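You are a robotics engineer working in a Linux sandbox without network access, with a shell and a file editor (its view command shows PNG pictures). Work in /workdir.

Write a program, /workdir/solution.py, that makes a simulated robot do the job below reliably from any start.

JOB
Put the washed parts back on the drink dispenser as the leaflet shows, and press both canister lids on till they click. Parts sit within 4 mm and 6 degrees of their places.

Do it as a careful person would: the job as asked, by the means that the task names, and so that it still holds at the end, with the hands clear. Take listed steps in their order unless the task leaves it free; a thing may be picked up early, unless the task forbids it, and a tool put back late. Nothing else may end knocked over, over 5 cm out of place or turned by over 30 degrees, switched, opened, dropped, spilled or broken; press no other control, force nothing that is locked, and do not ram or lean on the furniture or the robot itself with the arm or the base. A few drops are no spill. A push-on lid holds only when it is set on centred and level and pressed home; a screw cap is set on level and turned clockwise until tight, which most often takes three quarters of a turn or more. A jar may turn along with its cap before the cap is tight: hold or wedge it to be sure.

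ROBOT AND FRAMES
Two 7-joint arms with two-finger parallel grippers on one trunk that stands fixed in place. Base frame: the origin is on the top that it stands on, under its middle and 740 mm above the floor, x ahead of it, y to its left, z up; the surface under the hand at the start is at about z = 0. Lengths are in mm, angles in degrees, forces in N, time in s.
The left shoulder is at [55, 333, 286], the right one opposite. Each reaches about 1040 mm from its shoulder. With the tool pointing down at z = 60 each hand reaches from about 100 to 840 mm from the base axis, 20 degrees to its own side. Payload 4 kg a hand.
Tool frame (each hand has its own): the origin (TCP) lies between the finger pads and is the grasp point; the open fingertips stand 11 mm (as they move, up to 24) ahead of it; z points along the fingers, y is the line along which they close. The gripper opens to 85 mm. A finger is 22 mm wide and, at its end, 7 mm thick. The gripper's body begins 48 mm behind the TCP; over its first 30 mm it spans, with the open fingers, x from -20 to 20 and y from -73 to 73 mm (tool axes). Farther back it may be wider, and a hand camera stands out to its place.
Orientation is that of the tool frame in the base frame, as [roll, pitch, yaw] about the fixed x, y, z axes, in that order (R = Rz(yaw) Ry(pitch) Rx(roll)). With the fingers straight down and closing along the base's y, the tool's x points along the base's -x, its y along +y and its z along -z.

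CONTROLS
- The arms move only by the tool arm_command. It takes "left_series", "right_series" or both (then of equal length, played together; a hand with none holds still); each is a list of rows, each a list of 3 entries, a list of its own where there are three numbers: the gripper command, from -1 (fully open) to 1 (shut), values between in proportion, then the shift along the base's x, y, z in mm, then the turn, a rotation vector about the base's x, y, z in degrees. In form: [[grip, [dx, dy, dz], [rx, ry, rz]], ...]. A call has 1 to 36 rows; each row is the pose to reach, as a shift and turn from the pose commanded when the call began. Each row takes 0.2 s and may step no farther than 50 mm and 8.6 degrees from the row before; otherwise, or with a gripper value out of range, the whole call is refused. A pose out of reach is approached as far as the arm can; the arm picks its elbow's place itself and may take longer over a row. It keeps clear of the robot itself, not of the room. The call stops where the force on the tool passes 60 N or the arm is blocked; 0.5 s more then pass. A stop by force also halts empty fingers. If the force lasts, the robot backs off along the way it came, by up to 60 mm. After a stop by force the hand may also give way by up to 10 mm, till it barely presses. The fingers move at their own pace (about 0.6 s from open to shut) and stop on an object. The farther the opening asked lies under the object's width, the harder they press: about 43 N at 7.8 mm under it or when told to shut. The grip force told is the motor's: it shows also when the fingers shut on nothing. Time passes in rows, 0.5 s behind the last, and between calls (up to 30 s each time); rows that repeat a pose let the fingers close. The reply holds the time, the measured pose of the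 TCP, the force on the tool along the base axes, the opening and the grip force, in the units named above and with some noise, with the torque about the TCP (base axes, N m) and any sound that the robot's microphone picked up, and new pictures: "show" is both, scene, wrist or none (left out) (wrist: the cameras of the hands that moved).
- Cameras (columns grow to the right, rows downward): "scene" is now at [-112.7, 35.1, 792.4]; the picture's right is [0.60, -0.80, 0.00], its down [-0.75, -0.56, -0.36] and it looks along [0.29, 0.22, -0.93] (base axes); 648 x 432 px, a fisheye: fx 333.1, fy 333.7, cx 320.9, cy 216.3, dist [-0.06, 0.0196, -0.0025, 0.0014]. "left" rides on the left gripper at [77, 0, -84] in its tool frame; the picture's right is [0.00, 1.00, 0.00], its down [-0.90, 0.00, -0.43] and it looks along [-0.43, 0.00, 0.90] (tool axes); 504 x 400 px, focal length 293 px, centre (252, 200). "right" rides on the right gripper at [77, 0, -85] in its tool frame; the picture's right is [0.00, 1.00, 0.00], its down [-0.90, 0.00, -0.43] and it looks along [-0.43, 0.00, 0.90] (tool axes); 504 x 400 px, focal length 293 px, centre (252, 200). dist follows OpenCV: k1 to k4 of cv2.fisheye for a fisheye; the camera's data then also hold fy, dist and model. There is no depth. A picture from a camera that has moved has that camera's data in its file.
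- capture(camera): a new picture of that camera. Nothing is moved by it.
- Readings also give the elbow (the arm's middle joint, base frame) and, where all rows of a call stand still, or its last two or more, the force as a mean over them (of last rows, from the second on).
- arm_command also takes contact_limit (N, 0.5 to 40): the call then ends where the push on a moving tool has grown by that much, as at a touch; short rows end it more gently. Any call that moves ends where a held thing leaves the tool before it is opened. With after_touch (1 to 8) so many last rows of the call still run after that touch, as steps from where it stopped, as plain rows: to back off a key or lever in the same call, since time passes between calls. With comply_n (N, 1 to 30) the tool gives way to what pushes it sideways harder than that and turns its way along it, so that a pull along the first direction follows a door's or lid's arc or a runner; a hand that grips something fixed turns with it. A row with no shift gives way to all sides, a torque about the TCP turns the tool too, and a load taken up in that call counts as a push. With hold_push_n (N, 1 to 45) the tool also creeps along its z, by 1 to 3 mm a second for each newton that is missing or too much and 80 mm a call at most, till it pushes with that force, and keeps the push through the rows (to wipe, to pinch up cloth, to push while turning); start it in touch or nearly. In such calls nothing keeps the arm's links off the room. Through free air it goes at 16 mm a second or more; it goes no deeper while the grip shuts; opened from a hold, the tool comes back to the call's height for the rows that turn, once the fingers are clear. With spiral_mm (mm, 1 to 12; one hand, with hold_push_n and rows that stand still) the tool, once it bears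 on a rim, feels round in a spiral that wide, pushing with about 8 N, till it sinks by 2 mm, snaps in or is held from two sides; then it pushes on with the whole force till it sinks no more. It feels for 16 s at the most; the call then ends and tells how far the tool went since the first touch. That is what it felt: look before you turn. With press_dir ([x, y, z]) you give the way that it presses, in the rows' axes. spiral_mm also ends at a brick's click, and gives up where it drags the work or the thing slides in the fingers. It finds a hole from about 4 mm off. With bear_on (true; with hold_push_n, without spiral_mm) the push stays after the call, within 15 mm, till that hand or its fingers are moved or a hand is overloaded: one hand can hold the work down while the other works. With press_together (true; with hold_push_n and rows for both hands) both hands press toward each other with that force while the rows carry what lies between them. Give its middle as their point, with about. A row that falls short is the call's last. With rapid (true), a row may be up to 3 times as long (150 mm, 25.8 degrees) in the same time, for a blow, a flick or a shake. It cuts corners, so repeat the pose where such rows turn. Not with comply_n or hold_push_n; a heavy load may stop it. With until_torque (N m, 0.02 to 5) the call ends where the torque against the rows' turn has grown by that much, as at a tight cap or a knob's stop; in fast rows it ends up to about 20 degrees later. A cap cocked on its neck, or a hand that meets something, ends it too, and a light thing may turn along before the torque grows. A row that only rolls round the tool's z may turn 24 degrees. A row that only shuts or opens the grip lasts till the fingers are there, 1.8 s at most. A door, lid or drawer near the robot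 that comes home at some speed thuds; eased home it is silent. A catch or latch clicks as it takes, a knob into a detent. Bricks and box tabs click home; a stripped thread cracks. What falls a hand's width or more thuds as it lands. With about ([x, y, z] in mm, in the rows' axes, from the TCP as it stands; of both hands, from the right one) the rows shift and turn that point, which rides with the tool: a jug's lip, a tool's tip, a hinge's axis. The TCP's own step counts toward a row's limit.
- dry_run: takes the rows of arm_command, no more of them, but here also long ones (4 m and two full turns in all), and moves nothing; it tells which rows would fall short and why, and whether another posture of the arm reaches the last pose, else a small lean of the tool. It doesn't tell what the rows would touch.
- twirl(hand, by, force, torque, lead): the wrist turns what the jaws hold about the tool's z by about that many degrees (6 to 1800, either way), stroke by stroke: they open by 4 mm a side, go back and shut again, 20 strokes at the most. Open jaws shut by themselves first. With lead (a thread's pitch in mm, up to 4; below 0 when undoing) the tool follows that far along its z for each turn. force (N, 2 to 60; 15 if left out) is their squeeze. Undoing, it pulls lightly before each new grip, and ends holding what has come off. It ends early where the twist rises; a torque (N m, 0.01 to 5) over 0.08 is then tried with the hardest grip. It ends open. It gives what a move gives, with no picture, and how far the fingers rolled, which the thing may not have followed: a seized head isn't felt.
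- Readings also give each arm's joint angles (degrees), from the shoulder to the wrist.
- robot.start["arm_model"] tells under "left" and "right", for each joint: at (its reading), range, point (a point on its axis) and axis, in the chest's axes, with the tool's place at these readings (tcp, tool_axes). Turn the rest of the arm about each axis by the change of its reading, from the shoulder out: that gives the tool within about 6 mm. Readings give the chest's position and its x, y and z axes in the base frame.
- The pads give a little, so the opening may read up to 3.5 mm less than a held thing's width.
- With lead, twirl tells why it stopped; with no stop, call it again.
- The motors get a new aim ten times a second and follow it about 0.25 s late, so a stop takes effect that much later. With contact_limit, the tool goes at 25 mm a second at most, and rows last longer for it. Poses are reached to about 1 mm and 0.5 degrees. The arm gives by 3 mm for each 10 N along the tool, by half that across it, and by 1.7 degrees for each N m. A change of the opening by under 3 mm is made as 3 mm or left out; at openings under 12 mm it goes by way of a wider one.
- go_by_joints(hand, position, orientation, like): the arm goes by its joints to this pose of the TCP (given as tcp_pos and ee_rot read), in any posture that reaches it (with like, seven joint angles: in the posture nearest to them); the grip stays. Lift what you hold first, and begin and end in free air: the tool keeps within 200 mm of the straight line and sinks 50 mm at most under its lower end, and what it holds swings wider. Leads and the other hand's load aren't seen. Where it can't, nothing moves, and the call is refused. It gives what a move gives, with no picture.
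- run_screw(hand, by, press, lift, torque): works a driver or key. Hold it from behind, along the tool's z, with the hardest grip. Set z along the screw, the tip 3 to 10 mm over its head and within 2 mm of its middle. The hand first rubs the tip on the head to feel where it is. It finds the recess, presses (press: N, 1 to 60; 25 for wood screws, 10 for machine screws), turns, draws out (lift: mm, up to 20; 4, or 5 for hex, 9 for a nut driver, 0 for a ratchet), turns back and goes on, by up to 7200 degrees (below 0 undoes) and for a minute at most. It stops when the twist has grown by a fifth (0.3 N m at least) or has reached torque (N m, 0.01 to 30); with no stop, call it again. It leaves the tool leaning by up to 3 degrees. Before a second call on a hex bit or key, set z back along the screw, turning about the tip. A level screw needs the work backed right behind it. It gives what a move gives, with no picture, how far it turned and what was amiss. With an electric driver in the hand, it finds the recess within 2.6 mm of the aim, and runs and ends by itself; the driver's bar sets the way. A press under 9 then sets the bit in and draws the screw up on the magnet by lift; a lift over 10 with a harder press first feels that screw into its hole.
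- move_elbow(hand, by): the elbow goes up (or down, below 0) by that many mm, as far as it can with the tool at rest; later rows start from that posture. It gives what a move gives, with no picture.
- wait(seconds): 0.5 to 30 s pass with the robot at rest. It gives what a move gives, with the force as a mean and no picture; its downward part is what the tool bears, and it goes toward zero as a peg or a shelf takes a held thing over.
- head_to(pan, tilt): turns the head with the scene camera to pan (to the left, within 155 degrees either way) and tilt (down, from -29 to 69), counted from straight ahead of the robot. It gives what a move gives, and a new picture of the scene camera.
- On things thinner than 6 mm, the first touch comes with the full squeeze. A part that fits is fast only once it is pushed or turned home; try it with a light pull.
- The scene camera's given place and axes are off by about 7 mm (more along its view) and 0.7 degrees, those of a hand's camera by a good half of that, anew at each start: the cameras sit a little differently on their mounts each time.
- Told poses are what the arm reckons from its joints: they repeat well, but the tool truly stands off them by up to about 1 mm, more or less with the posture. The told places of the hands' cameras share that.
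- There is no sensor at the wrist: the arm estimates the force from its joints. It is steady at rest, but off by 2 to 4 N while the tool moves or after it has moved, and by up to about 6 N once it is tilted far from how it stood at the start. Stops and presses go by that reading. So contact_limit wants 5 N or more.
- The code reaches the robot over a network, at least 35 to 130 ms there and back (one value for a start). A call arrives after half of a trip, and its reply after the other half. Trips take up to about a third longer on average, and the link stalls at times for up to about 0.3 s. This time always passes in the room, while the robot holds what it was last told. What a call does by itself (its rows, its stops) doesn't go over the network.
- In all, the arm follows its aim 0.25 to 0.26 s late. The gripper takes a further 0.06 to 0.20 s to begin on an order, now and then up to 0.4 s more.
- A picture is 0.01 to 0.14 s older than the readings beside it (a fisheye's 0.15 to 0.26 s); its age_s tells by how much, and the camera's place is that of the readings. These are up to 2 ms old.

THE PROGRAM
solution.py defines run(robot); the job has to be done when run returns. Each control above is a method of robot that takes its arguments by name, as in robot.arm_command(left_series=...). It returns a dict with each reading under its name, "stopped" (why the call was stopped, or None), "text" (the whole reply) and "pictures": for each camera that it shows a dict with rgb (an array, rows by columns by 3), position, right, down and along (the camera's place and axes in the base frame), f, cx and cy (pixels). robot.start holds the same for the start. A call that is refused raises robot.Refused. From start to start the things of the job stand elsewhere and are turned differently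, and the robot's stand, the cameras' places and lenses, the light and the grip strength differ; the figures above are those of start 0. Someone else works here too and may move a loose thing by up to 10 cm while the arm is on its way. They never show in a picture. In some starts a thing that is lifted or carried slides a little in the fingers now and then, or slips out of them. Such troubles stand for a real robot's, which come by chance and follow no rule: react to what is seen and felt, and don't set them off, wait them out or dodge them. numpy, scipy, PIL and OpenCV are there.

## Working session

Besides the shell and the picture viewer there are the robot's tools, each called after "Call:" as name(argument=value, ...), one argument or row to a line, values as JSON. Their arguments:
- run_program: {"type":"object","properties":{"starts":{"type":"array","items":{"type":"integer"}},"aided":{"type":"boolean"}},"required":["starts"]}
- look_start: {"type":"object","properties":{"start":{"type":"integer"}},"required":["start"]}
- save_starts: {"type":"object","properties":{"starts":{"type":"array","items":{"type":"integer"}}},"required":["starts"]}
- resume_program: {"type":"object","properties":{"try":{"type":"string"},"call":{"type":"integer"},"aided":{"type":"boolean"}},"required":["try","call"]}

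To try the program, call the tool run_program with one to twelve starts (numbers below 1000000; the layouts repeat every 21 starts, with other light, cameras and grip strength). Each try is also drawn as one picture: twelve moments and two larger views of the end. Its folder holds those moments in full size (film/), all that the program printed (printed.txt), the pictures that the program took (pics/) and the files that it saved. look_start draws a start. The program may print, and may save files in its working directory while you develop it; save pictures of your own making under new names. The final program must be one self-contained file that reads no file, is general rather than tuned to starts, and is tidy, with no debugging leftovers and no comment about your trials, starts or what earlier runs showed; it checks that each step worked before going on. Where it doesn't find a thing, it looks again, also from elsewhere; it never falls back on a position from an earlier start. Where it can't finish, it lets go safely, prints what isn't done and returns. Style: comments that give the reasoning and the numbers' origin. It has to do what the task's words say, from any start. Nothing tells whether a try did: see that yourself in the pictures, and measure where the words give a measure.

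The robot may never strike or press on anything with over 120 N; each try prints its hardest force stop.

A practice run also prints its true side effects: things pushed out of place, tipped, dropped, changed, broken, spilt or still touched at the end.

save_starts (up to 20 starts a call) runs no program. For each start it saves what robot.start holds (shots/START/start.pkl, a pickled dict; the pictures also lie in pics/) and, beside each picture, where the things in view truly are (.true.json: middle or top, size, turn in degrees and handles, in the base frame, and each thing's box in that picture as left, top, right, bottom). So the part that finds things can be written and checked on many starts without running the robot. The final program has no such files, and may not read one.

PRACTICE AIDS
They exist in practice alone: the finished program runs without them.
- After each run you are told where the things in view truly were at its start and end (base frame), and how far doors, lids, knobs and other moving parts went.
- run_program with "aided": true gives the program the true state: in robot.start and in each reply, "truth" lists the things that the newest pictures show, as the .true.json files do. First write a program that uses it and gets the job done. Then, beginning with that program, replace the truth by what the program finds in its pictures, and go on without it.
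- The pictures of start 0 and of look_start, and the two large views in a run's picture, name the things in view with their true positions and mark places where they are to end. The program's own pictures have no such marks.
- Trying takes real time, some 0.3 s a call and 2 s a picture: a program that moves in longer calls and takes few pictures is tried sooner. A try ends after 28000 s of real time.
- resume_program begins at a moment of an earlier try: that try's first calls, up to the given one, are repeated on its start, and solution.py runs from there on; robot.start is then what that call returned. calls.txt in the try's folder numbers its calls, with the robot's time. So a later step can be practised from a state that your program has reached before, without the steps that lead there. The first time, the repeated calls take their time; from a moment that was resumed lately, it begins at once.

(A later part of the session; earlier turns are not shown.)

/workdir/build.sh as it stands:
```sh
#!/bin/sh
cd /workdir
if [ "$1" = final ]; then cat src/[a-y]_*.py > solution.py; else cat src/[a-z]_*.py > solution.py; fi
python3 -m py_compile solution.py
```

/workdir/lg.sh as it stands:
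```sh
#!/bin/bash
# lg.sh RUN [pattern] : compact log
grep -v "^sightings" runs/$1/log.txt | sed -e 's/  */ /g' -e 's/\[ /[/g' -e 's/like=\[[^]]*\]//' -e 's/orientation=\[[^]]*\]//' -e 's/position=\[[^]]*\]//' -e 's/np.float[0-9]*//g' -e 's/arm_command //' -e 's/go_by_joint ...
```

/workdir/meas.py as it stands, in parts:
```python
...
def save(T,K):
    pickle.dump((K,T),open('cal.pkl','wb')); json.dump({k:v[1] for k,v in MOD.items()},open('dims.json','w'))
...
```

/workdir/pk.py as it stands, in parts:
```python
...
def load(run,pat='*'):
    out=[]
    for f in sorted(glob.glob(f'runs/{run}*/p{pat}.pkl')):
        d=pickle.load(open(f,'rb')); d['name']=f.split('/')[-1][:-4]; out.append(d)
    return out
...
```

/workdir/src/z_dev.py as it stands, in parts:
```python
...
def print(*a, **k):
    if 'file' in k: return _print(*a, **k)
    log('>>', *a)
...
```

```bash
cd /workdir && ./lg.sh 052_start216 "^fallen [0-9.]*s 0\.[0-9][0-9]? \(|^>>|^PLAN|inspected|^measure" | cut -c1-170 | tail -22; ./build.sh final; awk 'length>120' solution.py | wc -l; wc -l solution.py; python3 -m pyflakes solution.py 2>&1 | head; grep -n -i -E "truth|pickle|open\(|debug|trial" solution.py | head -20
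```

```text
PLAN 0.3s ('left', 'steam hood', 104, [6.3, -0. , -7. ], [-0.67, 0.0, 0.74], [-79.7, 52.2, 0. , 103.6, -29.3, 62.1, 162.5], [-82.5, 53. , 0. , 113.6, -17.7, 62.4, 14.5])
PLAN 0.5s ('right', 'steam hood', 56, [-7. , 0. , 30.8], [0.74, 0.0, -0.67], [79.3, 62.4, 0. , 71.2, -55.9, 8.7, 63.7], [87.3, 41.9, 0. , 90. , 69.8, 41.7, 70.1])
PLAN 0.3s ('left', 'steam hood', 104, [6.3, -0. , -7. ], [-0.67, 0.0, 0.74], [-79.7, 52.2, 0. , 103.6, -29.3, 62.1, 162.5], [-57.7, 54.4, 0. , 106.6, -0.4, 68.7, 19.7])
PLAN 0.4s ('right', 'steam hood', 96, [7.4, -0. , -5.7], [-0.79, 0.0, 0.62], [79.5, 80.6, 0. , 35.5, 16.8, 12.5, -19.2], [80. , 65.8, 0. , 59.2, -19.9, 18.5, -153.1])
PLAN 0.4s ('left', 'steam hood', 42, [-5.5, 0. , 32. ], [0.59, 0.0, -0.81], [-70.8, 59.3, 0. , 99.1, -7.3, 76.8, 158.4], [23.6, 25.6, 0. , 111.9, 12.7, 76.9, 14.6])
PLAN 0.3s ('left', 'steam hood', 112, [7.4, -0. , -5.7], [-0.79, 0.0, 0.62], [-82.6, 59. , 0. , 96.6, -30.1, 72.5, 164.7], [-37.5, 46.7, 0. , 118.8, 15.1, 54.3, 29.3])
PLAN 0.4s ('left', 'steam hood', 52, [-5.5, 0. , 32. ], [0.59, 0.0, -0.81], [-148. , 61.9, -25. , 136.3, -24.5, 31. , 145.1], [23.6, 25.6, 0. , 111.9, 12.7, 76.9, 14.6])
PLAN 0.3s ('left', 'steam hood', 118, [6.3, -0. , -7. ], [-0.67, 0.0, 0.74], [-79.7, 52.2, 0. , 103.6, -29.3, 62.1, 162.5], [-120. , 53.3, 0. , 141.6, -58.9, 40.7, -3.1])
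PLAN 0.3s ('left', 'steam hood', 104, [6.3, -0. , -7. ], [-0.67, 0.0, 0.74], [-79.7, 52.2, 0. , 103.6, -29.3, 62.1, 162.5], [-108.3, 51.6, 0. , 131.7, -41.8, 47.2, 22.7])
PLAN 0.3s ('left', 'steam hood', 127, [-6.3, -0. , -7. ], [0.67, 0.0, 0.74], [-51. , 57.6, 0. , 86.2, 4.1, 78. , 3.6], [-38.4, 54.3, 0. , 107.1, 20.7, 66.9, -151.7])
PLAN 0.4s ('left', 'steam hood', 48, [-5.5, 0. , 32. ], [0.59, 0.0, -0.81], [-123.2, 56. , 0. , 129.8, -49.4, 51.5, 167. ], [23.6, 25.6, 0. , 111.9, 12.7, 76.9, 14.6])
measure 0.9s in hand [7.7 -0.3 -6.1] [180. 0. -52.] err ([0.6, -9.8, 29. , -87. ], 90)
measure 0.7s in hand [7.7 -0.3 -6.2] [180. 0. -52.] err ([-0.6, -9.9, 28.8, 19.9], 90)
measure 1.0s in hand [7.8 -0.3 -6. ] [180. 0. -52.] err ([-0.3, -9.9, 29.5, -35.3], 90)
PLAN 0.4s ('left', 'steam hood', 42, [-5.5, 0. , 32. ], [0.59, 0.0, -0.81], [-70.8, 59.3, 0. , 99.1, -7.3, 76.8, 158.4], [23.6, 25.6, 0. , 111.9, 12.7, 76.9, 14.6])
measure 1.0s in hand [-5.3 1.9 32.6] [-0. 0. -144.4] err ([0.2, 2.2, 0.3, -0. ], 1) ('dispenser', [0.9, 1.7, -0. , 0.1]) ('funnel', [1.5, 1.7, -0. , -0. ])
measure 0.9s in hand [-5.3 2.1 32.7] [-0. -0. -144.4] err ([0.7, 2.5, -0.3, -0. ], 0) ('dispenser', [0.8, 2.1, -0. , 0.1]) ('funnel', [1.3, 2.1, -0. , -0. ])
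measure 0.8s in hand [-5.3 2.1 32.6] [-0. -0. -144.4] err ([0.5, 2.1, -0.2, -0. ], 0) ('dispenser', [0.9, 2.2, -0. , 0.1]) ('funnel', [1.5, 2.1, -0. , -0. ])
measure 0.9s in hand [-5.2 2.1 32.6] [-0. -0. -144.4] err ([0.5, 2.2, -0.2, 0. ], 0) ('dispenser', [0.8, 2.2, -0. , 0.1]) ('funnel', [1.4, 2.2, -0. , -0. ])
measure 1.3s in hand [-5.3 2.2 32.7] [-0. -0. -144.3] err ([1.1, 2.4, -0.4, 0. ], 0) ('dispenser', [0.7, 2.1, -0. , 0.1]) ('funnel', [1.2, 2.1, -0. , -0. ])
inspected steam hood [1.1 0.5 0. -0. -0. 0. ]
>> result steam hood True
0
1859 solution.py
python3.13: No module named pyflakes
691:    lines, trials = blur(view.lines, 2.5), [(thing.T, freedom, 0)]
697:            trials.append((poses[best], loose, handicap))
700:    for T, loose, handicap in trials:
1467:                trial = Thing(thing.kind, thing.T)
1468:                fit([(trial, view)], {trial: ON_COUNTER}, [6, 4, 3, 2, 1.5, 1.5], others)
1470:                found = [trial] if view.support(trial, others)[0] > least else []
1527:                trial = Thing(kind, thing.T)
1528:                fit([(trial, view)], {trial: freedom}, [5, 3, 2, 2, 1.5, 1.5], others)
1529:                there = view.support(trial, others)[0] > 0.6 * kind.least
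1530:                thing.T = trial.T if there else thing.T
```

Call:
run_program(
  starts=[163,164,165,166,167,168,169,170,171,172,173,174],
  aided=false,
)

```text
start 163: the program ran to its end; ended at 612 s after 339 calls; force stops 0; side effects: none; picture: runs/053_start163/film.png
truly, at the start (base frame, mm): drip pan middle [220.0, 222.0, 12.0], turned -11.0 degrees; cup grid middle [271.0, 376.0, 11.0], turned 5.0 degrees; bowl bridge middle [296.0, 490.0, 13.0], turned 3.0 degrees; mixing funnel middle [88.0, 761.0, 23.0], turned 148.0 degrees; steam hood middle [409.0, 1078.0, 10.0], turned -10.0 degrees; cocoa canister middle [479.0, 890.0, 45.0], turned -106.0 degrees; powder rotor middle [166.0, 931.0, 37.0], turned 37.0 degrees; mixing funnel middle [605.0, 888.0, 23.0], turned 27.0 degrees; steam hood middle [317.0, 1081.0, 10.0], turned 6.0 degrees; malt canister middle [306.0, 884.0, 45.0], turned -91.0 degrees; powder rotor middle [450.0, 993.0, 37.0], turned 113.0 degrees; canister lid middle [456.0, 184.0, 10.0], turned 146.0 degrees; canister lid middle [151.0, 61.0, 10.0], turned 24.0 degrees; tiffin lid middle [365.0, 2.0, 10.0], turned -90.0 degrees; drink dispenser middle [320.0, 650.0, 87.0], turned -90.0 degrees; tiffin handle middle [358.0, -165.0, 21.0], turned -90.0 degrees
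truly, at the end (base frame, mm): drip pan middle [271.0, 648.0, 24.0], turned 90.0 degrees; bowl bridge middle [287.0, 651.0, 138.0], turned -90.0 degrees; mixing funnel middle [287.0, 696.0, 136.0], turned 88.0 degrees; steam hood middle [287.0, 696.0, 161.0], turned -10.0 degrees; cocoa canister middle [347.0, 694.0, 210.0], turned -90.0 degrees; steam hood middle [287.0, 607.0, 161.0], turned -24.0 degrees; malt canister middle [347.0, 605.0, 210.0], turned -90.0 degrees; canister lid middle [374.0, 695.0, 258.0], turned -90.0 degrees; canister lid middle [374.0, 605.0, 258.0], turned -90.0 degrees; leaflet middle [659.0, 450.0, 133.0], turned -81.0 degrees; drink dispenser middle [320.0, 650.0, 87.0], turned -90.0 degrees; tiffin lid middle [365.0, 2.0, 10.0], turned -90.0 degrees; tiffin handle middle [358.0, -165.0, 21.0], turned -90.0 degrees; medium tiffin tin middle [263.0, -95.0, 24.0], turned -90.0 degrees; deep tiffin tin middle [263.0, -232.0, 28.0], turned -90.0 degrees
All parts are in place.

start 164: the program ran to its end; ended at 707 s after 368 calls; force stops 0; side effects: none; picture: runs/053_start164/film.png
truly, at the start (base frame, mm): drip pan middle [248.0, -50.0, 12.0], turned 0.0 degrees; cup grid middle [262.0, 79.0, 11.0], turned 0.0 degrees; bowl bridge middle [335.0, 180.0, 13.0], turned 0.0 degrees; mixing funnel middle [298.0, 776.0, 23.0], turned -58.0 degrees; steam hood middle [470.0, 527.0, 10.0], turned -158.0 degrees; cocoa canister middle [195.0, 510.0, 45.0], turned 84.0 degrees; powder rotor middle [421.0, 865.0, 37.0], turned 179.0 degrees; mixing funnel middle [60.0, 867.0, 23.0], turned -33.0 degrees; steam hood middle [75.0, 580.0, 10.0], turned 84.0 degrees; malt canister middle [251.0, 628.0, 45.0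], turned -95.0 degrees; powder rotor middle [399.0, 729.0, 37.0], turned 172.0 degrees; canister lid middle [273.0, -179.0, 10.0], turned -2.0 degrees; canister lid middle [67.0, -106.0, 10.0], turned 8.0 degrees; leaflet middle [599.0, 88.0, 133.0], turned -79.0 degrees
truly, at the end (base frame, mm): drip pan middle [219.0, 351.0, 24.0], turned 90.0 degrees; cup grid middle [220.0, 352.0, 38.0], turned 90.0 degrees; bowl bridge middle [237.0, 350.0, 138.0], turned 90.0 degrees; mixing funnel middle [237.0, 395.0, 136.0], turned -89.0 degrees; steam hood middle [238.0, 396.0, 161.0], turned -158.0 degrees; cocoa canister middle [299.0, 396.0, 210.0], turned -90.0 degrees; mixing funnel middle [239.0, 305.0, 136.0], turned 162.0 degrees; steam hood middle [239.0, 305.0, 161.0], turned -22.0 degrees; malt canister middle [299.0, 305.0, 210.0], turned -90.0 degrees; canister lid middle [326.0, 396.0, 258.0], turned -90.0 degrees; canister lid middle [326.0, 305.0, 258.0], turned 90.0 degrees; drink dispenser middle [270.0, 350.0, 87.0], turned -90.0 degrees; leaflet middle [599.0, 88.0, 133.0], turned -79.0 degrees
the drip pan is not where it was
the drip pan is not where it was
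All parts are in place.

start 165: the program ran to its end; ended at 620 s after 350 calls; force stops 0; side effects: none; picture: runs/053_start165/film.png
truly, at the start (base frame, mm): drip pan middle [405.0, -138.0, 12.0], turned -73.0 degrees; cup grid middle [411.0, 49.0, 11.0], turned 178.0 degrees; bowl bridge middle [364.0, 144.0, 13.0], turned -178.0 degrees; mixing funnel middle [234.0, 804.0, 23.0], turned 18.0 degrees; steam hood middle [64.0, 566.0, 10.0], turned -141.0 degrees; cocoa canister middle [298.0, 516.0, 45.0], turned -121.0 degrees; powder rotor middle [590.0, 455.0, 37.0], turned 142.0 degrees; steam hood middle [366.0, 629.0, 10.0], turned 60.0 degrees; malt canister middle [498.0, 668.0, 45.0], turned -144.0 degrees; powder rotor middle [507.0, 489.0, 37.0], turned 169.0 degrees; canister lid middle [218.0, 44.0, 10.0], turned 160.0 degrees; canister lid middle [214.0, -258.0, 10.0], turned -17.0 degrees; drink dispenser middle [320.0, 300.0, 87.0], turned -90.0 degrees; leaflet middle [615.0, -15.0, 133.0], turned -91.0 degrees
truly, at the end (base frame, mm): drip pan middle [269.0, 301.0, 24.0], turned -90.0 degrees; cup grid middle [270.0, 302.0, 38.0], turned -90.0 degrees; bowl bridge middle [287.0, 299.0, 138.0], turned -90.0 degrees; mixing funnel middle [287.0, 344.0, 136.0], turned -27.0 degrees; steam hood middle [288.0, 255.0, 161.0], turned 98.0 degrees; cocoa canister middle [349.0, 345.0, 210.0], turned -90.0 degrees; mixing funnel middle [287.0, 254.0, 136.0], turned 120.0 degrees; steam hood middle [287.0, 344.0, 161.0], turned 45.0 degrees; malt canister middle [349.0, 256.0, 210.0], turned -90.0 degrees; canister lid middle [376.0, 345.0, 258.0], turned -89.0 degrees; canister lid middle [376.0, 256.0, 258.0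], turned 90.0 degrees; drink dispenser middle [320.0, 300.0, 87.0], turned -90.0 degrees; leaflet middle [615.0, -15.0, 133.0], turned -91.0 degrees; leaflet middle [612.0, -750.0, 133.0], turned -90.0 degrees
the powder rotor slipped out
All parts are in place.

start 166: the program ran to its end; ended at 918 s after 450 calls; force stops 0; side effects: none; picture: runs/053_start166/film.png
truly, at the start (base frame, mm): drip pan middle [188.0, 184.0, 12.0], turned 15.0 degrees; cup grid middle [262.0, 339.0, 11.0], turned 1.0 degrees; bowl bridge middle [112.0, 511.0, 13.0], turned 88.0 degrees; mixing funnel middle [527.0, 695.0, 23.0], turned 78.0 degrees; steam hood middle [241.0, 935.0, 10.0], turned -79.0 degrees; cocoa canister middle [533.0, 842.0, 45.0], turned 121.0 degrees; powder rotor middle [316.0, 1010.0, 37.0], turned 79.0 degrees; steam hood middle [106.0, 953.0, 10.0], turned -128.0 degrees; malt canister middle [278.0, 828.0, 45.0], turned 87.0 degrees; powder rotor middle [216.0, 738.0, 37.0], turned -92.0 degrees; canister lid middle [468.0, 271.0, 10.0], turned -102.0 degrees; canister lid middle [237.0, 2.0, 10.0], turned 124.0 degrees; tiffin lid middle [365.0, -98.0, 10.0], turned -90.0 degrees; medium tiffin tin middle [263.0, -195.0, 24.0], turned -90.0 degrees; tiffin handle middle [358.0, -265.0, 21.0], turned -90.0 degrees
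truly, at the end (base frame, mm): drip pan middle [270.0, 548.0, 24.0], turned 90.0 degrees; cup grid middle [270.0, 549.0, 38.0], turned 90.0 degrees; bowl bridge middle [287.0, 550.0, 138.0], turned 90.0 degrees; mixing funnel middle [287.0, 595.0, 136.0], turned 92.0 degrees; steam hood middle [288.0, 506.0, 161.0], turned -140.0 degrees; cocoa canister middle [347.0, 595.0, 210.0], turned -90.0 degrees; mixing funnel middle [287.0, 506.0, 136.0], turned 74.0 degrees; steam hood middle [288.0, 595.0, 161.0], turned -158.0 degrees; malt canister middle [349.0, 505.0, 210.0], turned -90.0 degrees; canister lid middle [376.0, 505.0, 258.0], turned -90.0 degrees; canister lid middle [374.0, 595.0, 258.0], turned -90.0 degrees; drink dispenser middle [320.0, 550.0, 87.0], turned -90.0 degrees; leaflet middle [686.0, 244.0, 133.0], turned -91.0 degrees
the powder rotor slipped out
the canister lid slipped out
the canister lid slipped out
All parts are in place.

start 167: the program ran to its end; ended at 624 s after 336 calls; force stops 0; side effects: none; picture: runs/053_start167/film.png
truly, at the start (base frame, mm): drip pan middle [209.0, -88.0, 12.0], turned -5.0 degrees; cup grid middle [150.0, 38.0, 11.0], turned 0.0 degrees; bowl bridge middle [258.0, 141.0, 13.0], turned 1.0 degrees; mixing funnel middle [19.0, 595.0, 23.0], turned 150.0 degrees; steam hood middle [446.0, 745.0, 10.0], turned 108.0 degrees; cocoa canister middle [87.0, 474.0, 45.0], turned 96.0 degrees; powder rotor middle [478.0, 397.0, 37.0], turned -34.0 degrees; mixing funnel middle [283.0, 734.0, 23.0], turned 148.0 degrees; steam hood middle [311.0, 848.0, 10.0], turned 140.0 degrees; malt canister middle [302.0, 516.0, 45.0], turned -42.0 degrees; powder rotor middle [175.0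, 639.0, 37.0], turned 2.0 degrees; canister lid middle [386.0, -167.0, 10.0], turned 4.0 degrees; canister lid middle [19.0, -199.0, 10.0], turned 84.0 degrees; leaflet middle [564.0, 65.0, 133.0], turned -92.0 degrees; drink dispenser middle [270.0, 300.0, 87.0], turned -90.0 degrees
truly, at the end (base frame, mm): drip pan middle [221.0, 300.0, 24.0], turned -90.0 degrees; cup grid middle [221.0, 302.0, 38.0], turned 89.0 degrees; bowl bridge middle [237.0, 300.0, 138.0], turned 90.0 degrees; mixing funnel middle [238.0, 345.0, 136.0], turned 60.0 degrees; steam hood middle [239.0, 345.0, 161.0], turned 64.0 degrees; cocoa canister middle [299.0, 345.0, 210.0], turned -90.0 degrees; mixing funnel middle [238.0, 254.0, 136.0], turned 43.0 degrees; steam hood middle [239.0, 254.0, 161.0], turned 80.0 degrees; malt canister middle [299.0, 255.0, 210.0], turned -90.0 degrees; canister lid middle [326.0, 345.0, 258.0], turned -90.0 degrees; canister lid middle [326.0, 255.0, 258.0], turned -91.0 degrees; leaflet middle [564.0, 65.0, 133.0], turned -92.0 degrees; drink dispenser middle [270.0, 300.0, 87.0], turned -90.0 degrees; tiffin carrier middle [213.0, -750.0, 83.0], turned -90.0 degrees; tiffin lid middle [213.0, -918.0, 10.0], turned -90.0 degrees
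All parts are in place.

start 168: the program ran to its end; ended at 864 s after 400 calls; force stops 0; side effects: none; picture: runs/053_start168/film.png
truly, at the start (base frame, mm): drip pan middle [199.0, -92.0, 12.0], turned 12.0 degrees; cup grid middle [376.0, -175.0, 11.0], turned -105.0 degrees; bowl bridge middle [435.0, 66.0, 13.0], turned 101.0 degrees; mixing funnel middle [475.0, 389.0, 23.0], turned -139.0 degrees; steam hood middle [229.0, 833.0, 10.0], turned -103.0 degrees; cocoa canister middle [366.0, 490.0, 45.0], turned 93.0 degrees; powder rotor middle [349.0, 664.0, 37.0], turned 2.0 degrees; mixing funnel middle [121.0, 616.0, 23.0], turned -30.0 degrees; steam hood middle [258.0, 656.0, 10.0], turned -124.0 degrees; malt canister middle [185.0, 498.0, 45.0], turned -52.0 degrees; powder rotor middle [407.0, 593.0, 37.0], turned 117.0 degrees; canister lid middle [165.0, 101.0, 10.0], turned -37.0 degrees; canister lid middle [189.0, -250.0, 10.0], turned 43.0 degrees; leaflet middle [625.0, 37.0, 133.0], turned -96.0 degrees; drink dispenser middle [270.0, 300.0, 87.0], turned -90.0 degrees
truly, at the end (base frame, mm): drip pan middle [219.0, 300.0, 24.0], turned -90.0 degrees; cup grid middle [220.0, 301.0, 38.0], turned 90.0 degrees; bowl bridge middle [238.0, 300.0, 138.0], turned 90.0 degrees; mixing funnel middle [238.0, 345.0, 136.0], turned -19.0 degrees; steam hood middle [239.0, 255.0, 161.0], turned -172.0 degrees; cocoa canister middle [299.0, 344.0, 210.0], turned -90.0 degrees; powder rotor middle [325.0, 255.0, 207.0], turned 178.0 degrees; mixing funnel middle [239.0, 255.0, 136.0], turned -165.0 degrees; steam hood middle [239.0, 345.0, 161.0], turned -172.0 degrees; malt canister middle [299.0, 255.0,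 210.0], turned -90.0 degrees; canister lid middle [326.0, 255.0, 258.0], turned -90.0 degrees; canister lid middle [326.0, 344.0, 258.0], turned -90.0 degrees; drink dispenser middle [270.0, 300.0, 87.0], turned -90.0 degrees; leaflet middle [625.0, 37.0, 133.0], turned -96.0 degrees
the steam hood slipped out
the steam hood slipped out
the canister lid slipped out
All parts are in place.

start 169: the program ran to its end; ended at 840 s after 427 calls; force stops 0; side effects: none; picture: runs/053_start169/film.png
truly, at the start (base frame, mm): drip pan middle [913.0, 9.0, 12.0], turned 90.0 degrees; cup grid middle [725.0, -53.0, 11.0], turned 80.0 degrees; bowl bridge middle [605.0, -88.0, 13.0], turned 92.0 degrees; mixing funnel middle [162.0, 182.0, 23.0], turned 87.0 degrees; steam hood middle [113.0, -173.0, 10.0], turned 179.0 degrees; cocoa canister middle [280.0, -77.0, 45.0], turned -4.0 degrees; powder rotor middle [127.0, -71.0, 37.0], turned -85.0 degrees; mixing funnel middle [364.0, 126.0, 23.0], turned 106.0 degrees; steam hood middle [219.0, -318.0, 10.0], turned 150.0 degrees; malt canister middle [187.0, 37.0, 45.0], turned -179.0 degrees; powder rotor middle [-108.0, -225.0, 37.0], turned -166.0 degrees; canister lid middle [658.0, -339.0, 10.0], turned -90.0 degrees; canister lid middle [804.0, -216.0, 10.0], turned 36.0 degrees; drink dispenser middle [450.0, -80.0, 87.0], turned 0.0 degrees
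truly, at the end (base frame, mm): drip pan middle [450.0, -130.0, 24.0], turned -180.0 degrees; cup grid middle [450.0, -129.0, 38.0], turned -179.0 degrees; bowl bridge middle [450.0, -112.0, 138.0], turned 0.0 degrees; mixing funnel middle [495.0, -112.0, 136.0], turned 41.0 degrees; steam hood middle [405.0, -112.0, 161.0], turned -91.0 degrees; cocoa canister middle [406.0, -51.0, 210.0], turned 0.0 degrees; powder rotor middle [406.0, -24.0, 207.0], turned -89.0 degrees; mixing funnel middle [405.0, -112.0, 136.0], turned 91.0 degrees; steam hood middle [495.0, -112.0, 161.0], turned 165.0 degrees; malt canister middle [495.0, -52.0, 210.0], turned 0.0 degrees; powder rotor middle [495.0, -25.0, 207.0], turned -180.0 degrees; canister lid middle [406.0, -24.0, 258.0], turned -180.0 degrees; canister lid middle [495.0, -25.0, 258.0], turned 0.0 degrees; leaflet middle [763.0, 263.0, 133.0], turned -10.0 degrees; drink dispenser middle [450.0, -80.0, 87.0], turned 0.0 degrees
the powder rotor slipped out
the canister lid slipped out
All parts are in place.

start 170: the program ran to its end; ended at 785 s after 400 calls; force stops 0; side effects: none; picture: runs/053_start170/film.png
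truly, at the start (base frame, mm): drip pan middle [203.0, -80.0, 12.0], turned -31.0 degrees; cup grid middle [190.0, 132.0, 11.0], turned 16.0 degrees; bowl bridge middle [452.0, 263.0, 13.0], turned -91.0 degrees; mixing funnel middle [406.0, 551.0, 23.0], turned -13.0 degrees; steam hood middle [-11.0, 677.0, 10.0], turned 98.0 degrees; cocoa canister middle [238.0, 522.0, 45.0], turned -81.0 degrees; powder rotor middle [495.0, 695.0, 37.0], turned 25.0 degrees; mixing funnel middle [185.0, 864.0, 23.0], turned 88.0 degrees; steam hood middle [-9.0, 412.0, 10.0], turned 83.0 degrees; malt canister middle [285.0, 641.0, 45.0], turned -103.0 degrees; powder rotor middle [360.0, 794.0, 37.0], turned 58.0 degrees; canister lid middle [456.0, 65.0, 10.0], turned 68.0 degrees; canister lid middle [371.0, -51.0, 10.0], turned 49.0 degrees; drink dispenser middle [270.0, 350.0, 87.0], turned -90.0 degrees; leaflet middle [644.0, 18.0, 133.0], turned -92.0 degrees
truly, at the end (base frame, mm): drip pan middle [219.0, 351.0, 24.0], turned 90.0 degrees; cup grid middle [219.0, 352.0, 38.0], turned 90.0 degrees; bowl bridge middle [237.0, 350.0, 138.0], turned 90.0 degrees; mixing funnel middle [238.0, 395.0, 136.0], turned -13.0 degrees; steam hood middle [239.0, 395.0, 161.0], turned 24.0 degrees; cocoa canister middle [299.0, 395.0, 210.0], turned -90.0 degrees; mixing funnel middle [238.0, 305.0, 136.0], turned 4.0 degrees; steam hood middle [238.0, 304.0, 161.0], turned -101.0 degrees; malt canister middle [299.0, 305.0, 210.0], turned -90.0 degrees; canister lid middle [326.0, 305.0, 258.0], turned 90.0 degrees; canister lid middle [326.0, 395.0, 258.0], turned 90.0 degrees; drink dispenser middle [270.0, 350.0, 87.0], turned -90.0 degrees; leaflet middle [644.0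, 18.0, 133.0], turned -92.0 degrees
the drip pan slipped out
the bowl bridge is not where it was
the bowl bridge is not where it was
the canister lid slipped out
All parts are in place.

start 171: the program ran to its end; ended at 667 s after 350 calls; force stops 0; side effects: none; picture: runs/053_start171/film.png
truly, at the start (base frame, mm): drip pan middle [303.0, 250.0, 12.0], turned 1.0 degrees; cup grid middle [330.0, 376.0, 11.0], turned -3.0 degrees; bowl bridge middle [302.0, 484.0, 13.0], turned 2.0 degrees; mixing funnel middle [275.0, 982.0, 23.0], turned 92.0 degrees; steam hood middle [177.0, 815.0, 10.0], turned 131.0 degrees; cocoa canister middle [302.0, 809.0, 45.0], turned -93.0 degrees; powder rotor middle [351.0, 984.0, 37.0], turned 125.0 degrees; mixing funnel middle [428.0, 1019.0, 23.0], turned -9.0 degrees; steam hood middle [91.0, 1029.0, 10.0], turned -79.0 degrees; malt canister middle [505.0, 888.0, 45.0], turned 56.0 degrees; powder rotor middle [156.0, 936.0, 37.0], turned 17.0 degrees; canister lid middle [486.0, 195.0, 10.0], turned -37.0 degrees; canister lid middle [111.0, 139.0, 10.0], turned -134.0 degrees; tiffin lid middle [365.0, 2.0, 10.0], turned -90.0 degrees; medium tiffin tin middle [263.0, -95.0, 24.0], turned -90.0 degrees; tiffin handle middle [358.0, -165.0, 21.0], turned -90.0 degrees
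truly, at the end (base frame, mm): drip pan middle [269.0, 651.0, 24.0], turned 90.0 degrees; cup grid middle [270.0, 650.0, 38.0], turned 90.0 degrees; bowl bridge middle [286.0, 651.0, 138.0], turned -90.0 degrees; steam hood middle [287.0, 606.0, 161.0], turned 117.0 degrees; cocoa canister middle [348.0, 695.0, 210.0], turned -90.0 degrees; mixing funnel middle [286.0, 606.0, 136.0], turned -9.0 degrees; malt canister middle [348.0, 606.0, 210.0], turned -90.0 degrees; canister lid middle [375.0, 696.0, 259.0], turned 90.0 degrees; canister lid middle [375.0, 606.0, 258.0], turned 90.0 degrees; drink dispenser middle [320.0, 650.0, 87.0], turned -90.0 degrees; tiffin lid middle [365.0, 2.0, 10.0], turned -90.0 degrees; leaflet middle [656.0, 398.0, 133.0], turned -92.0 degrees; tiffin handle middle [358.0, -165.0, 21.0], turned -90.0 degrees; medium tiffin tin middle [263.0, -95.0, 24.0], turned -90.0 degrees; deep tiffin tin middle [263.0, -232.0, 28.0], turned -90.0 degrees
the cup grid slipped out
All parts are in place.

start 172: the program ran to its end; ended at 938 s after 477 calls; force stops 0; side effects: none; picture: runs/053_start172/film.png
truly, at the start (base frame, mm): drip pan middle [250.0, 208.0, 12.0], turned 5.0 degrees; cup grid middle [298.0, 337.0, 11.0], turned -4.0 degrees; bowl bridge middle [259.0, 442.0, 13.0], turned -4.0 degrees; mixing funnel middle [317.0, 1074.0, 23.0], turned 105.0 degrees; steam hood middle [509.0, 914.0, 10.0], turned 147.0 degrees; cocoa canister middle [63.0, 835.0, 45.0], turned -156.0 degrees; powder rotor middle [234.0, 811.0, 37.0], turned -20.0 degrees; mixing funnel middle [267.0, 983.0, 23.0], turned -132.0 degrees; steam hood middle [485.0, 706.0, 10.0], turned 41.0 degrees; malt canister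 middle [37.0, 620.0, 45.0], turned 30.0 degrees; powder rotor middle [124.0, 1123.0, 37.0], turned 156.0 degrees; canister lid middle [234.0, 89.0, 10.0], turned -93.0 degrees; canister lid middle [183.0, -26.0, 10.0], turned -80.0 degrees; tiffin lid middle [315.0, -48.0, 10.0], turned -90.0 degrees; drink dispenser middle [270.0, 600.0, 87.0], turned -90.0 degrees; medium tiffin tin middle [213.0, -145.0, 24.0], turned -90.0 degrees
truly, at the end (base frame, mm): drip pan middle [219.0, 600.0, 24.0], turned -90.0 degrees; cup grid middle [221.0, 600.0, 38.0], turned 90.0 degrees; bowl bridge middle [238.0, 601.0, 138.0], turned 90.0 degrees; steam hood middle [237.0, 648.0, 161.0], turned 177.0 degrees; cocoa canister middle [298.0, 646.0, 210.0], turned -90.0 degrees; mixing funnel middle [237.0, 647.0, 136.0], turned -116.0 degrees; malt canister middle [299.0, 556.0, 210.0], turned -90.0 degrees; canister lid middle [326.0, 556.0, 258.0], turned -90.0 degrees; canister lid middle [325.0, 646.0, 258.0], turned 90.0 degrees; leaflet middle [516.0, 374.0, 133.0], turned -91.0 degrees; drink dispenser middle [270.0, 600.0, 87.0], turned -90.0 degrees
the drip pan is not where it was
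the cocoa canister slipped out
the powder rotor slipped out
the canister lid slipped out
All parts are in place.

start 173: the program ran to its end; ended at 624 s after 348 calls; force stops 0; side effects: none; picture: runs/053_start173/film.png
truly, at the start (base frame, mm): drip pan middle [298.0, -50.0, 12.0], turned 0.0 degrees; cup grid middle [186.0, 75.0, 11.0], turned -9.0 degrees; bowl bridge middle [325.0, 190.0, 13.0], turned -1.0 degrees; mixing funnel middle [68.0, 753.0, 23.0], turned 140.0 degrees; steam hood middle [199.0, 733.0, 10.0], turned 98.0 degrees; cocoa canister middle [321.0, 522.0, 45.0], turned 91.0 degrees; powder rotor middle [395.0, 606.0, 37.0], turned -152.0 degrees; mixing funnel middle [510.0, 597.0, 23.0], turned -165.0 degrees; steam hood middle [292.0, 831.0, 10.0], turned -33.0 degrees; malt canister middle [233.0, 614.0, 45.0], turned -95.0 degrees; powder rotor middle [393.0, 711.0, 37.0], turned 171.0 degrees; canister lid middle [464.0, 63.0, 10.0], turned -125.0 degrees; canister lid middle [245.0, -184.0, 10.0], turned -132.0 degrees; drink dispenser middle [320.0, 350.0, 87.0], turned -90.0 degrees; leaflet middle [687.0, 69.0, 133.0], turned -96.0 degrees
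truly, at the end (base frame, mm): drip pan middle [270.0, 351.0, 24.0], turned 90.0 degrees; cup grid middle [270.0, 351.0, 38.0], turned 90.0 degrees; bowl bridge middle [288.0, 350.0, 138.0], turned 90.0 degrees; mixing funnel middle [288.0, 305.0, 136.0], turned 65.0 degrees; steam hood middle [289.0, 396.0, 161.0], turned 38.0 degrees; cocoa canister middle [348.0, 395.0, 210.0], turned -90.0 degrees; mixing funnel middle [288.0, 396.0, 136.0], turned -165.0 degrees; steam hood middle [289.0, 305.0, 161.0], turned -109.0 degrees; malt canister middle [350.0, 305.0, 210.0], turned -90.0 degrees; canister lid middle [376.0, 305.0, 258.0], turned -90.0 degrees; canister lid middle [375.0, 395.0, 258.0], turned -90.0 degrees; drink dispenser middle [320.0, 350.0, 87.0], turned -90.0 degrees; leaflet middle [687.0, 69.0, 133.0], turned -96.0 degrees
All parts are in place.

start 174: the program ran to its end; ended at 677 s after 362 calls; force stops 0; side effects: none; picture: runs/053_start174/film.png
truly, at the start (base frame, mm): drip pan middle [182.0, -30.0, 12.0], turned 8.0 degrees; cup grid middle [141.0, 139.0, 11.0], turned -138.0 degrees; bowl bridge middle [439.0, 23.0, 13.0], turned -85.0 degrees; mixing funnel middle [546.0, 670.0, 23.0], turned -69.0 degrees; steam hood middle [292.0, 683.0, 10.0], turned -44.0 degrees; cocoa canister middle [381.0, 554.0, 45.0], turned -80.0 degrees; powder rotor middle [550.0, 852.0, 37.0], turned -128.0 degrees; steam hood middle [232.0, 554.0, 10.0], turned 161.0 degrees; malt canister middle [127.0, 802.0, 45.0], turned -96.0 degrees; powder rotor middle [437.0, 743.0, 37.0], turned 80.0 degrees; canister lid middle [366.0, -174.0, 10.0], turned 113.0 degrees; canister lid middle [78.0, -208.0, 10.0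], turned 86.0 degrees; drink dispenser middle [320.0, 350.0, 87.0], turned -90.0 degrees; leaflet middle [649.0, 12.0, 133.0], turned -98.0 degrees
truly, at the end (base frame, mm): drip pan middle [269.0, 350.0, 24.0], turned 90.0 degrees; cup grid middle [270.0, 350.0, 38.0], turned -90.0 degrees; bowl bridge middle [287.0, 349.0, 138.0], turned -90.0 degrees; mixing funnel middle [288.0, 394.0, 136.0], turned -69.0 degrees; steam hood middle [289.0, 305.0, 161.0], turned -88.0 degrees; cocoa canister middle [348.0, 395.0, 210.0], turned -90.0 degrees; mixing funnel middle [288.0, 305.0, 136.0], turned 78.0 degrees; steam hood middle [289.0, 393.0, 161.0], turned 116.0 degrees; malt canister middle [349.0, 305.0, 210.0], turned -90.0 degrees; canister lid middle [375.0, 395.0, 258.0], turned 90.0 degrees; canister lid middle [376.0, 305.0, 258.0], turned 90.0 degrees; drink dispenser middle [320.0, 350.0, 87.0], turned -90.0 degrees; leaflet middle [649.0, 12.0, 133.0], turned -98.0 degrees
the mixing funnel is not where it was
the mixing funnel is not where it was
All parts are in place.
```

View /workdir/runs/053_start171/film.png

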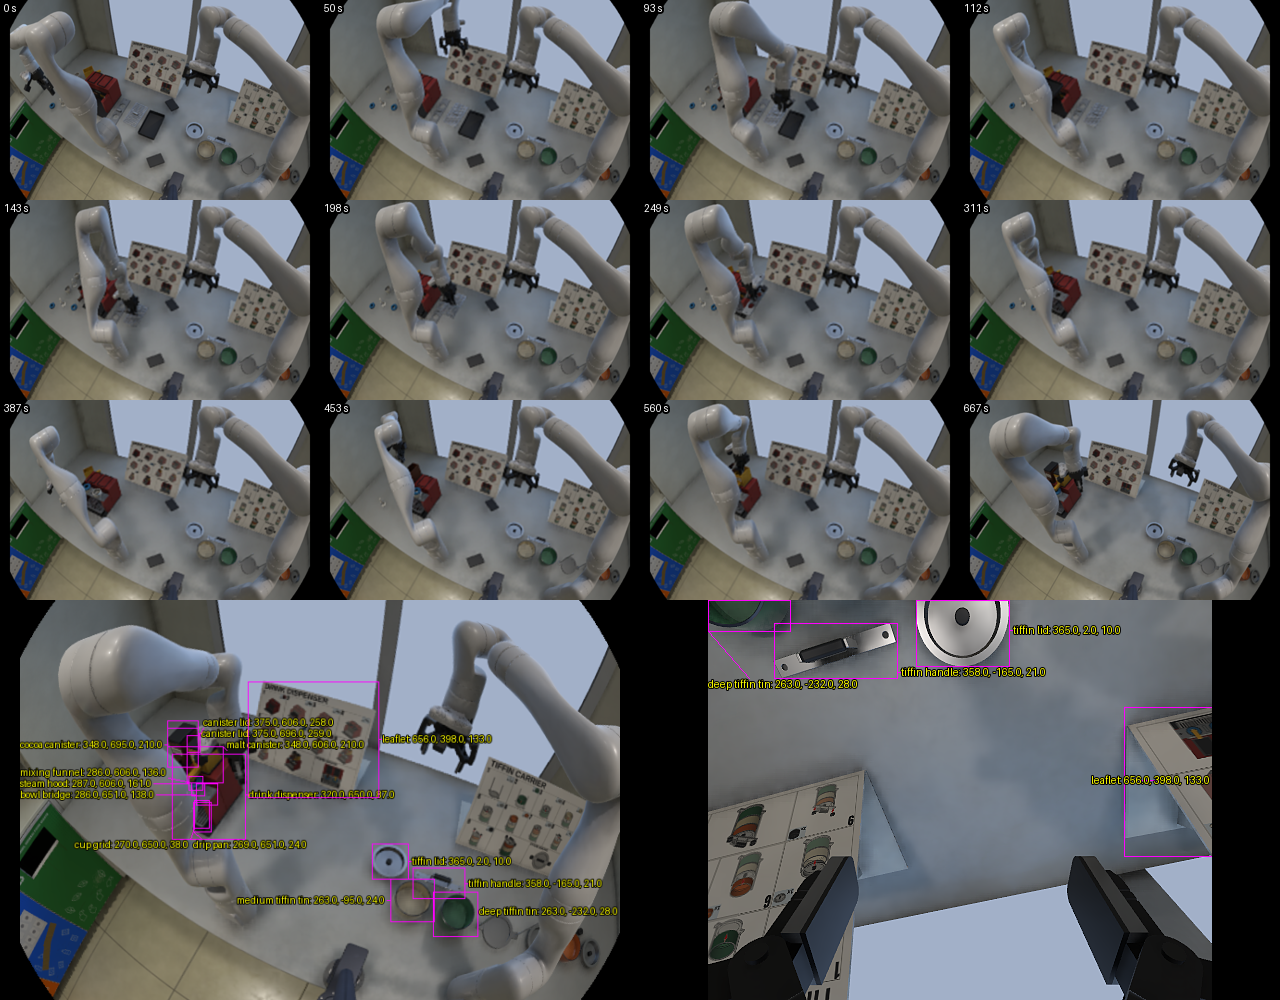

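```bash
cd /workdir && cp solution.py keep/final_v5.py; ls runs/053_start171 runs/053_start171/film; ls runs/053_start171/pics | tail -8; tail -30 runs/053_start171/calls.txt
```

```text
runs/053_start171:
calls.txt
film
film.png
pics
printed.txt
solution.py

runs/053_start171/film:
00_0s.png
01_50s.png
02_93s.png
03_112s.png
04_143s.png
05_198s.png
06_249s.png
07_311s.png
08_387s.png
09_453s.png
10_560s.png
11_667s.png
376_left.json
376_left.png
378_left.json
378_left.png
380_left.json
380_left.png
383_left.json
383_left.png
321 614.4 s go_by_joints
322 618.2 s go_by_joints
323 621.9 s go_by_joints
324 624.4 s go_by_joints
325 626.4 s arm_command
326 626.5 s capture
327 631.2 s arm_command
328 631.4 s capture
329 633.0 s arm_command
330 633.0 s capture
331 634.9 s arm_command
332 637.4 s arm_command
333 640.1 s go_by_joints
334 643.4 s go_by_joints
335 646.6 s go_by_joints
336 646.7 s capture
337 648.9 s arm_command
338 649.0 s capture
339 651.3 s arm_command
340 651.3 s capture
341 653.3 s arm_command
342 654.5 s arm_command
343 654.6 s capture
344 656.8 s arm_command
345 658.2 s arm_command
346 661.2 s arm_command
347 662.1 s arm_command
348 662.9 s arm_command
349 665.0 s go_by_joints
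350 666.9 s go_by_joints
```

```bash
cd /workdir && cat > /tmp/lastv.py <<'E'
import sys, glob, json, numpy as np
from PIL import Image, ImageDraw
# for a run: wrist pictures taken near the dispenser, the last ones
run, starts = sys.argv[1], sys.argv[2:]
rows=[]
for s in starts:
    fs=sorted(glob.glob(f'/workdir/runs/{run}_start{s}/pics/*_[lr]*.png'))
    pick=[fs[int(len(fs)*f)-1] for f in (0.70,0.78,0.86,1.0)]
    row=[]
    for f in pick:
        im=Image.open(f).convert('RGB').resize((378,300)); ImageDraw.Draw(im).text((4,4),s+' '+f.split('/')[-1],fill=(255,255,0)); row.append(np.array(im))
    rows.append(np.hstack(row))
Image.fromarray(np.vstack(rows)).save('/tmp/lastv.png')
E
python3 /tmp/lastv.py 053 163 171 172
```

```text
(no output)
```

View /tmp/lastv.png

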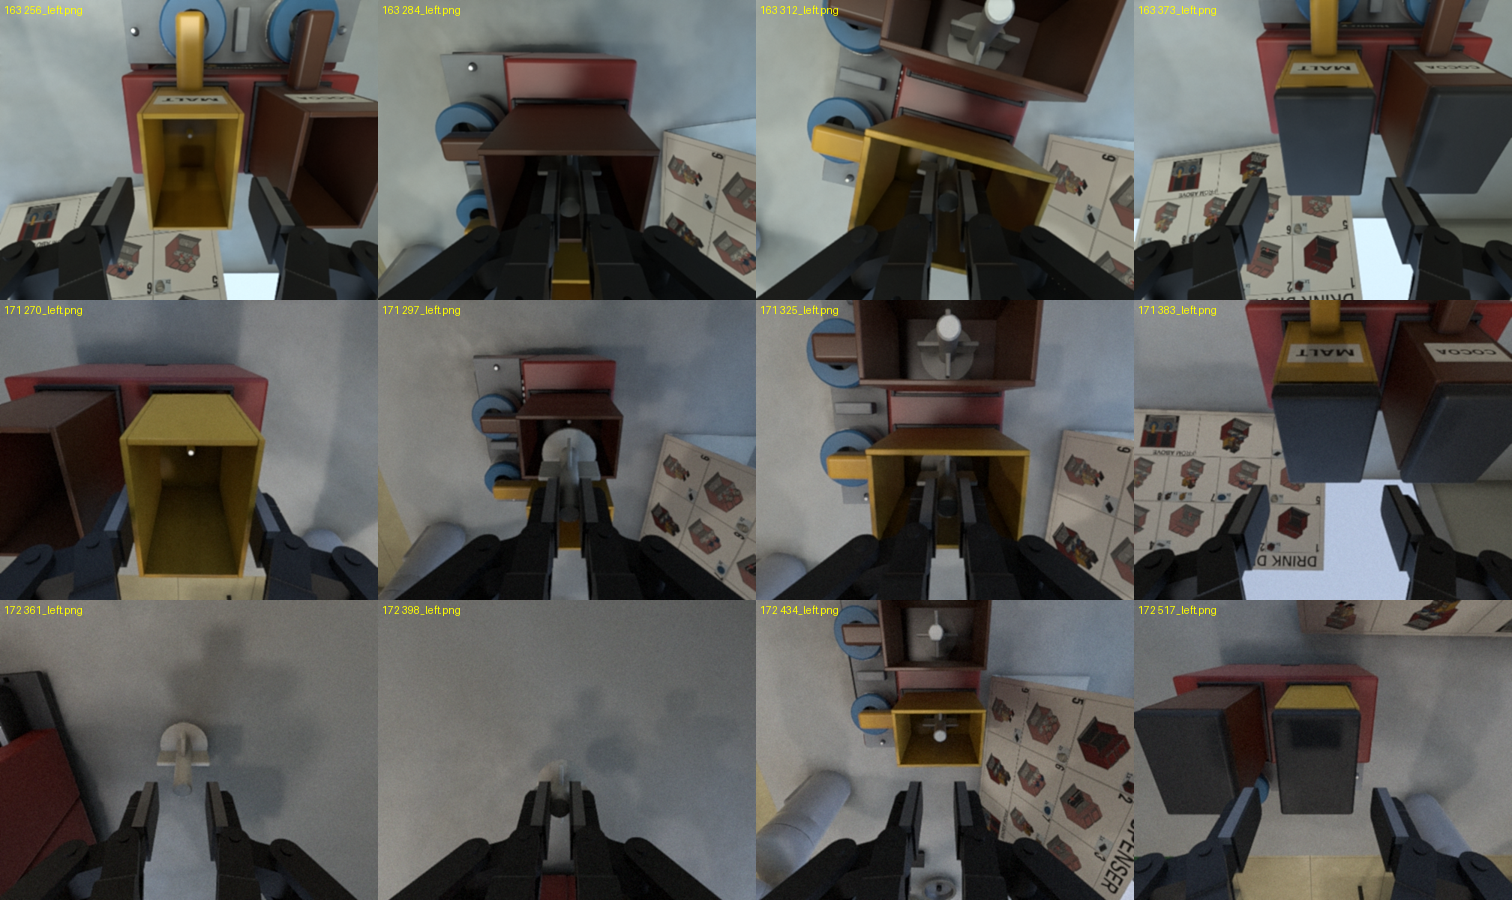

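```bash
cd /workdir && cat > /tmp/lidz.py <<'E'
import glob, pickle, collections, re
H=collections.Counter(); seq=[]
runs=[d for d in sorted(glob.glob('runs/04[0-6]_start*')) if glob.glob(d+'/v0*.pkl')]
for d in runs[:16]:
    fs=sorted(glob.glob(d+'/v*.pkl'))[-22:]
    s=[]
    for f in fs:
        t=pickle.load(open(f,'rb'))['truth'] or []
        s.append(sorted((round(x['centre'][2],1),x['tilt']) for x in t if x['name']=='canister lid' and 250<x['centre'][2]<275))
    out=[]
    for x in s:
        if x and (not out or out[-1]!=x): out.append(x)
    if out: print(d[5:],out)
E
python3 /tmp/lidz.py | cut -c1-260
```

```text
041_start12 [[(269.0, 0)], [(270.0, 0)], [(269.0, 0)], [(259.0, 0)], [(258.0, 0)], [(258.0, 0), (270.0, 0)], [(258.0, 0), (269.0, 0)], [(258.0, 0), (270.0, 0)], [(258.0, 0), (259.0, 0)]]
041_start9 [[(269.0, 1)], [(269.0, 0)], [(259.0, 1)], [(259.0, 0)], [(258.0, 0)], [(258.0, 0), (269.0, 0)], [(258.0, 0), (259.0, 0)]]
044_start214 [[(270.0, 0)], [(269.0, 0)], [(259.0, 0)], [(270.0, 0)], [(270.0, 1)], [(269.0, 0)], [(259.0, 0)], [(258.0, 0)], [(258.0, 0), (269.0, 0)], [(258.0, 0), (270.0, 0)], [(258.0, 0), (269.0, 0)], [(258.0, 0), (259.0, 0)]]
044_start217 [[(270.0, 0)], [(259.0, 0)], [(258.0, 0)], [(258.0, 0), (269.0, 0)], [(258.0, 0), (270.0, 0)], [(258.0, 0), (269.0, 0)], [(258.0, 0), (259.0, 0)]]
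```

```bash
cd /workdir && sed -n 296,322p runs/053_start171/calls.txt | tr '\n' ';'; cat > solution.py <<'E'
import numpy as np, re
def lids(r): return [(t['name'], t['centre'], t['tilt']) for t in r.get('truth') or [] if 'canister' in t['name']]
def run(robot):
    s = robot.start
    print(s['left_tcp_pos'], s['left_ee_rot'], s['left_gripper_width'])
    def go(g, d, n, **k):
        r = robot.arm_command(left_series=[[g, [x * (i + 1) / n for x in d], [0, 0, 0]] for i in range(n)] + [[g, list(d), [0, 0, 0]]] * 3, show='wrist', **k)
        print(r['left_tcp_pos'], r['left_gripper_width'], r['left_wrist_force'], r['stopped'], re.findall('heard:.*', r['text']), lids(r)); return r
    p = np.array(s['left_tcp_pos'])
    r = go(-0.75, (375 - p[0], 696 - p[1], 330 - p[2]), 8)
    r = go(-0.75, (0, 0, 277 - r['left_tcp_pos'][2]), 8, contact_limit=8)
    r = go(1, (0, 0, 0), 3)
    r = go(1, (0, 0, 12), 4)
    r = go(1, (0, 0, 12), 4)
E
```

```text
296 576.3 s capture;297 581.1 s arm_command;298 581.1 s capture;299 582.7 s arm_command;300 582.8 s capture;301 584.6 s arm_command;302 587.2 s arm_command;303 591.1 s go_by_joints;304 593.3 s go_by_joints;305 593.4 s capture;306 595.6 s arm_command;307 595.7 s capture;308 597.1 s arm_command;309 597.2 s capture;310 599.5 s arm_command;311 600.2 s arm_command;312 600.4 s capture;313 602.5 s arm_command;314 603.6 s arm_command;315 603.7 s capture;316 605.9 s arm_command;317 607.5 s arm_command;318 610.5 s arm_command;319 611.5 s arm_command;320 612.2 s arm_command;321 614.4 s go_by_joints;322 618.2 s go_by_joints;
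```

Call:
resume_program(
  try="053_start171",
  call=348,
  aided=true,
)

```text
start 171: the program ran to its end; ended at 675 s after 5 calls; force stops 0; side effects: canister lid is still touched; picture: runs/054_start171/film.png
truly, at the start (base frame, mm): drip pan middle [303.0, 250.0, 12.0], turned 1.0 degrees; cup grid middle [330.0, 376.0, 11.0], turned -3.0 degrees; bowl bridge middle [302.0, 484.0, 13.0], turned 2.0 degrees; mixing funnel middle [275.0, 982.0, 23.0], turned 92.0 degrees; steam hood middle [177.0, 815.0, 10.0], turned 131.0 degrees; cocoa canister middle [302.0, 809.0, 45.0], turned -93.0 degrees; powder rotor middle [351.0, 984.0, 37.0], turned 125.0 degrees; mixing funnel middle [428.0, 1019.0, 23.0], turned -9.0 degrees; steam hood middle [91.0, 1029.0, 10.0], turned -79.0 degrees; malt canister middle [505.0, 888.0, 45.0], turned 56.0 degrees; powder rotor middle [156.0, 936.0, 37.0], turned 17.0 degrees; canister lid middle [486.0, 195.0, 10.0], turned -37.0 degrees; canister lid middle [111.0, 139.0, 10.0], turned -134.0 degrees; tiffin lid middle [365.0, 2.0, 10.0], turned -90.0 degrees; medium tiffin tin middle [263.0, -95.0, 24.0], turned -90.0 degrees; tiffin handle middle [358.0, -165.0, 21.0], turned -90.0 degrees
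truly, at the end (base frame, mm): drip pan middle [269.0, 651.0, 24.0], turned 90.0 degrees; cup grid middle [270.0, 650.0, 38.0], turned 90.0 degrees; bowl bridge middle [286.0, 651.0, 138.0], turned -90.0 degrees; steam hood middle [287.0, 606.0, 161.0], turned 117.0 degrees; cocoa canister middle [348.0, 696.0, 234.0], turned -90.0 degrees; mixing funnel middle [286.0, 606.0, 136.0], turned -9.0 degrees; malt canister middle [348.0, 606.0, 210.0], turned -90.0 degrees; canister lid middle [375.0, 696.0, 282.0], turned 90.0 degrees; canister lid middle [375.0, 606.0, 258.0], turned 90.0 degrees; drink dispenser middle [320.0, 650.0, 87.0], turned -90.0 degrees; tiffin lid middle [365.0, 2.0, 10.0], turned -90.0 degrees; tiffin handle middle [358.0, -165.0, 21.0], turned -90.0 degrees; medium tiffin tin middle [263.0, -95.0, 24.0], turned -90.0 degrees; deep tiffin tin middle [263.0, -232.0, 28.0], turned -90.0 degrees
[372.5, 606.2, 316.4] [-180.0, 23.7, 179.8] 0.0
[374.8, 695.1, 329.8] 74.5 [-1.2, 2.4, -2.6] None [] [('cocoa canister', [348.0, 695.0, 210.0], 0), ('malt canister', [348.0, 606.0, 210.0], 0), ('canister lid', [375.0, 696.0, 259.0], 0), ('canister lid', [375.0, 606.0, 258.0], 0)]
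[375.7, 695.6, 277.5] 74.5 [-1.8, 1.4, -3.7] None [] [('cocoa canister', [348.0, 695.0, 210.0], 0), ('malt canister', [348.0, 606.0, 210.0], 0), ('canister lid', [375.0, 696.0, 259.0], 0), ('canister lid', [375.0, 606.0, 258.0], 0)]
[375.7, 695.7, 277.7] 58.1 [-2.0, 2.5, -0.5] None [] [('cocoa canister', [348.0, 696.0, 210.0], 0), ('malt canister', [348.0, 606.0, 210.0], 0), ('canister lid', [376.0, 696.0, 259.0], 0), ('canister lid', [375.0, 606.0, 258.0], 0)]
[375.0, 695.4, 288.7] 58.1 [-0.4, 2.6, -5.1] None [] [('cocoa canister', [348.0, 696.0, 221.0], 0), ('malt canister', [348.0, 606.0, 210.0], 0), ('canister lid', [375.0, 696.0, 270.0], 0), ('canister lid', [375.0, 606.0, 258.0], 0)]
[375.0, 695.5, 301.0] 58.1 [-0.6, 1.1, -3.2] None [] [('cocoa canister', [348.0, 696.0, 234.0], 0), ('malt canister', [348.0, 606.0, 210.0], 0), ('canister lid', [375.0, 696.0, 282.0], 0), ('canister lid', [375.0, 606.0, 258.0], 0)]
```

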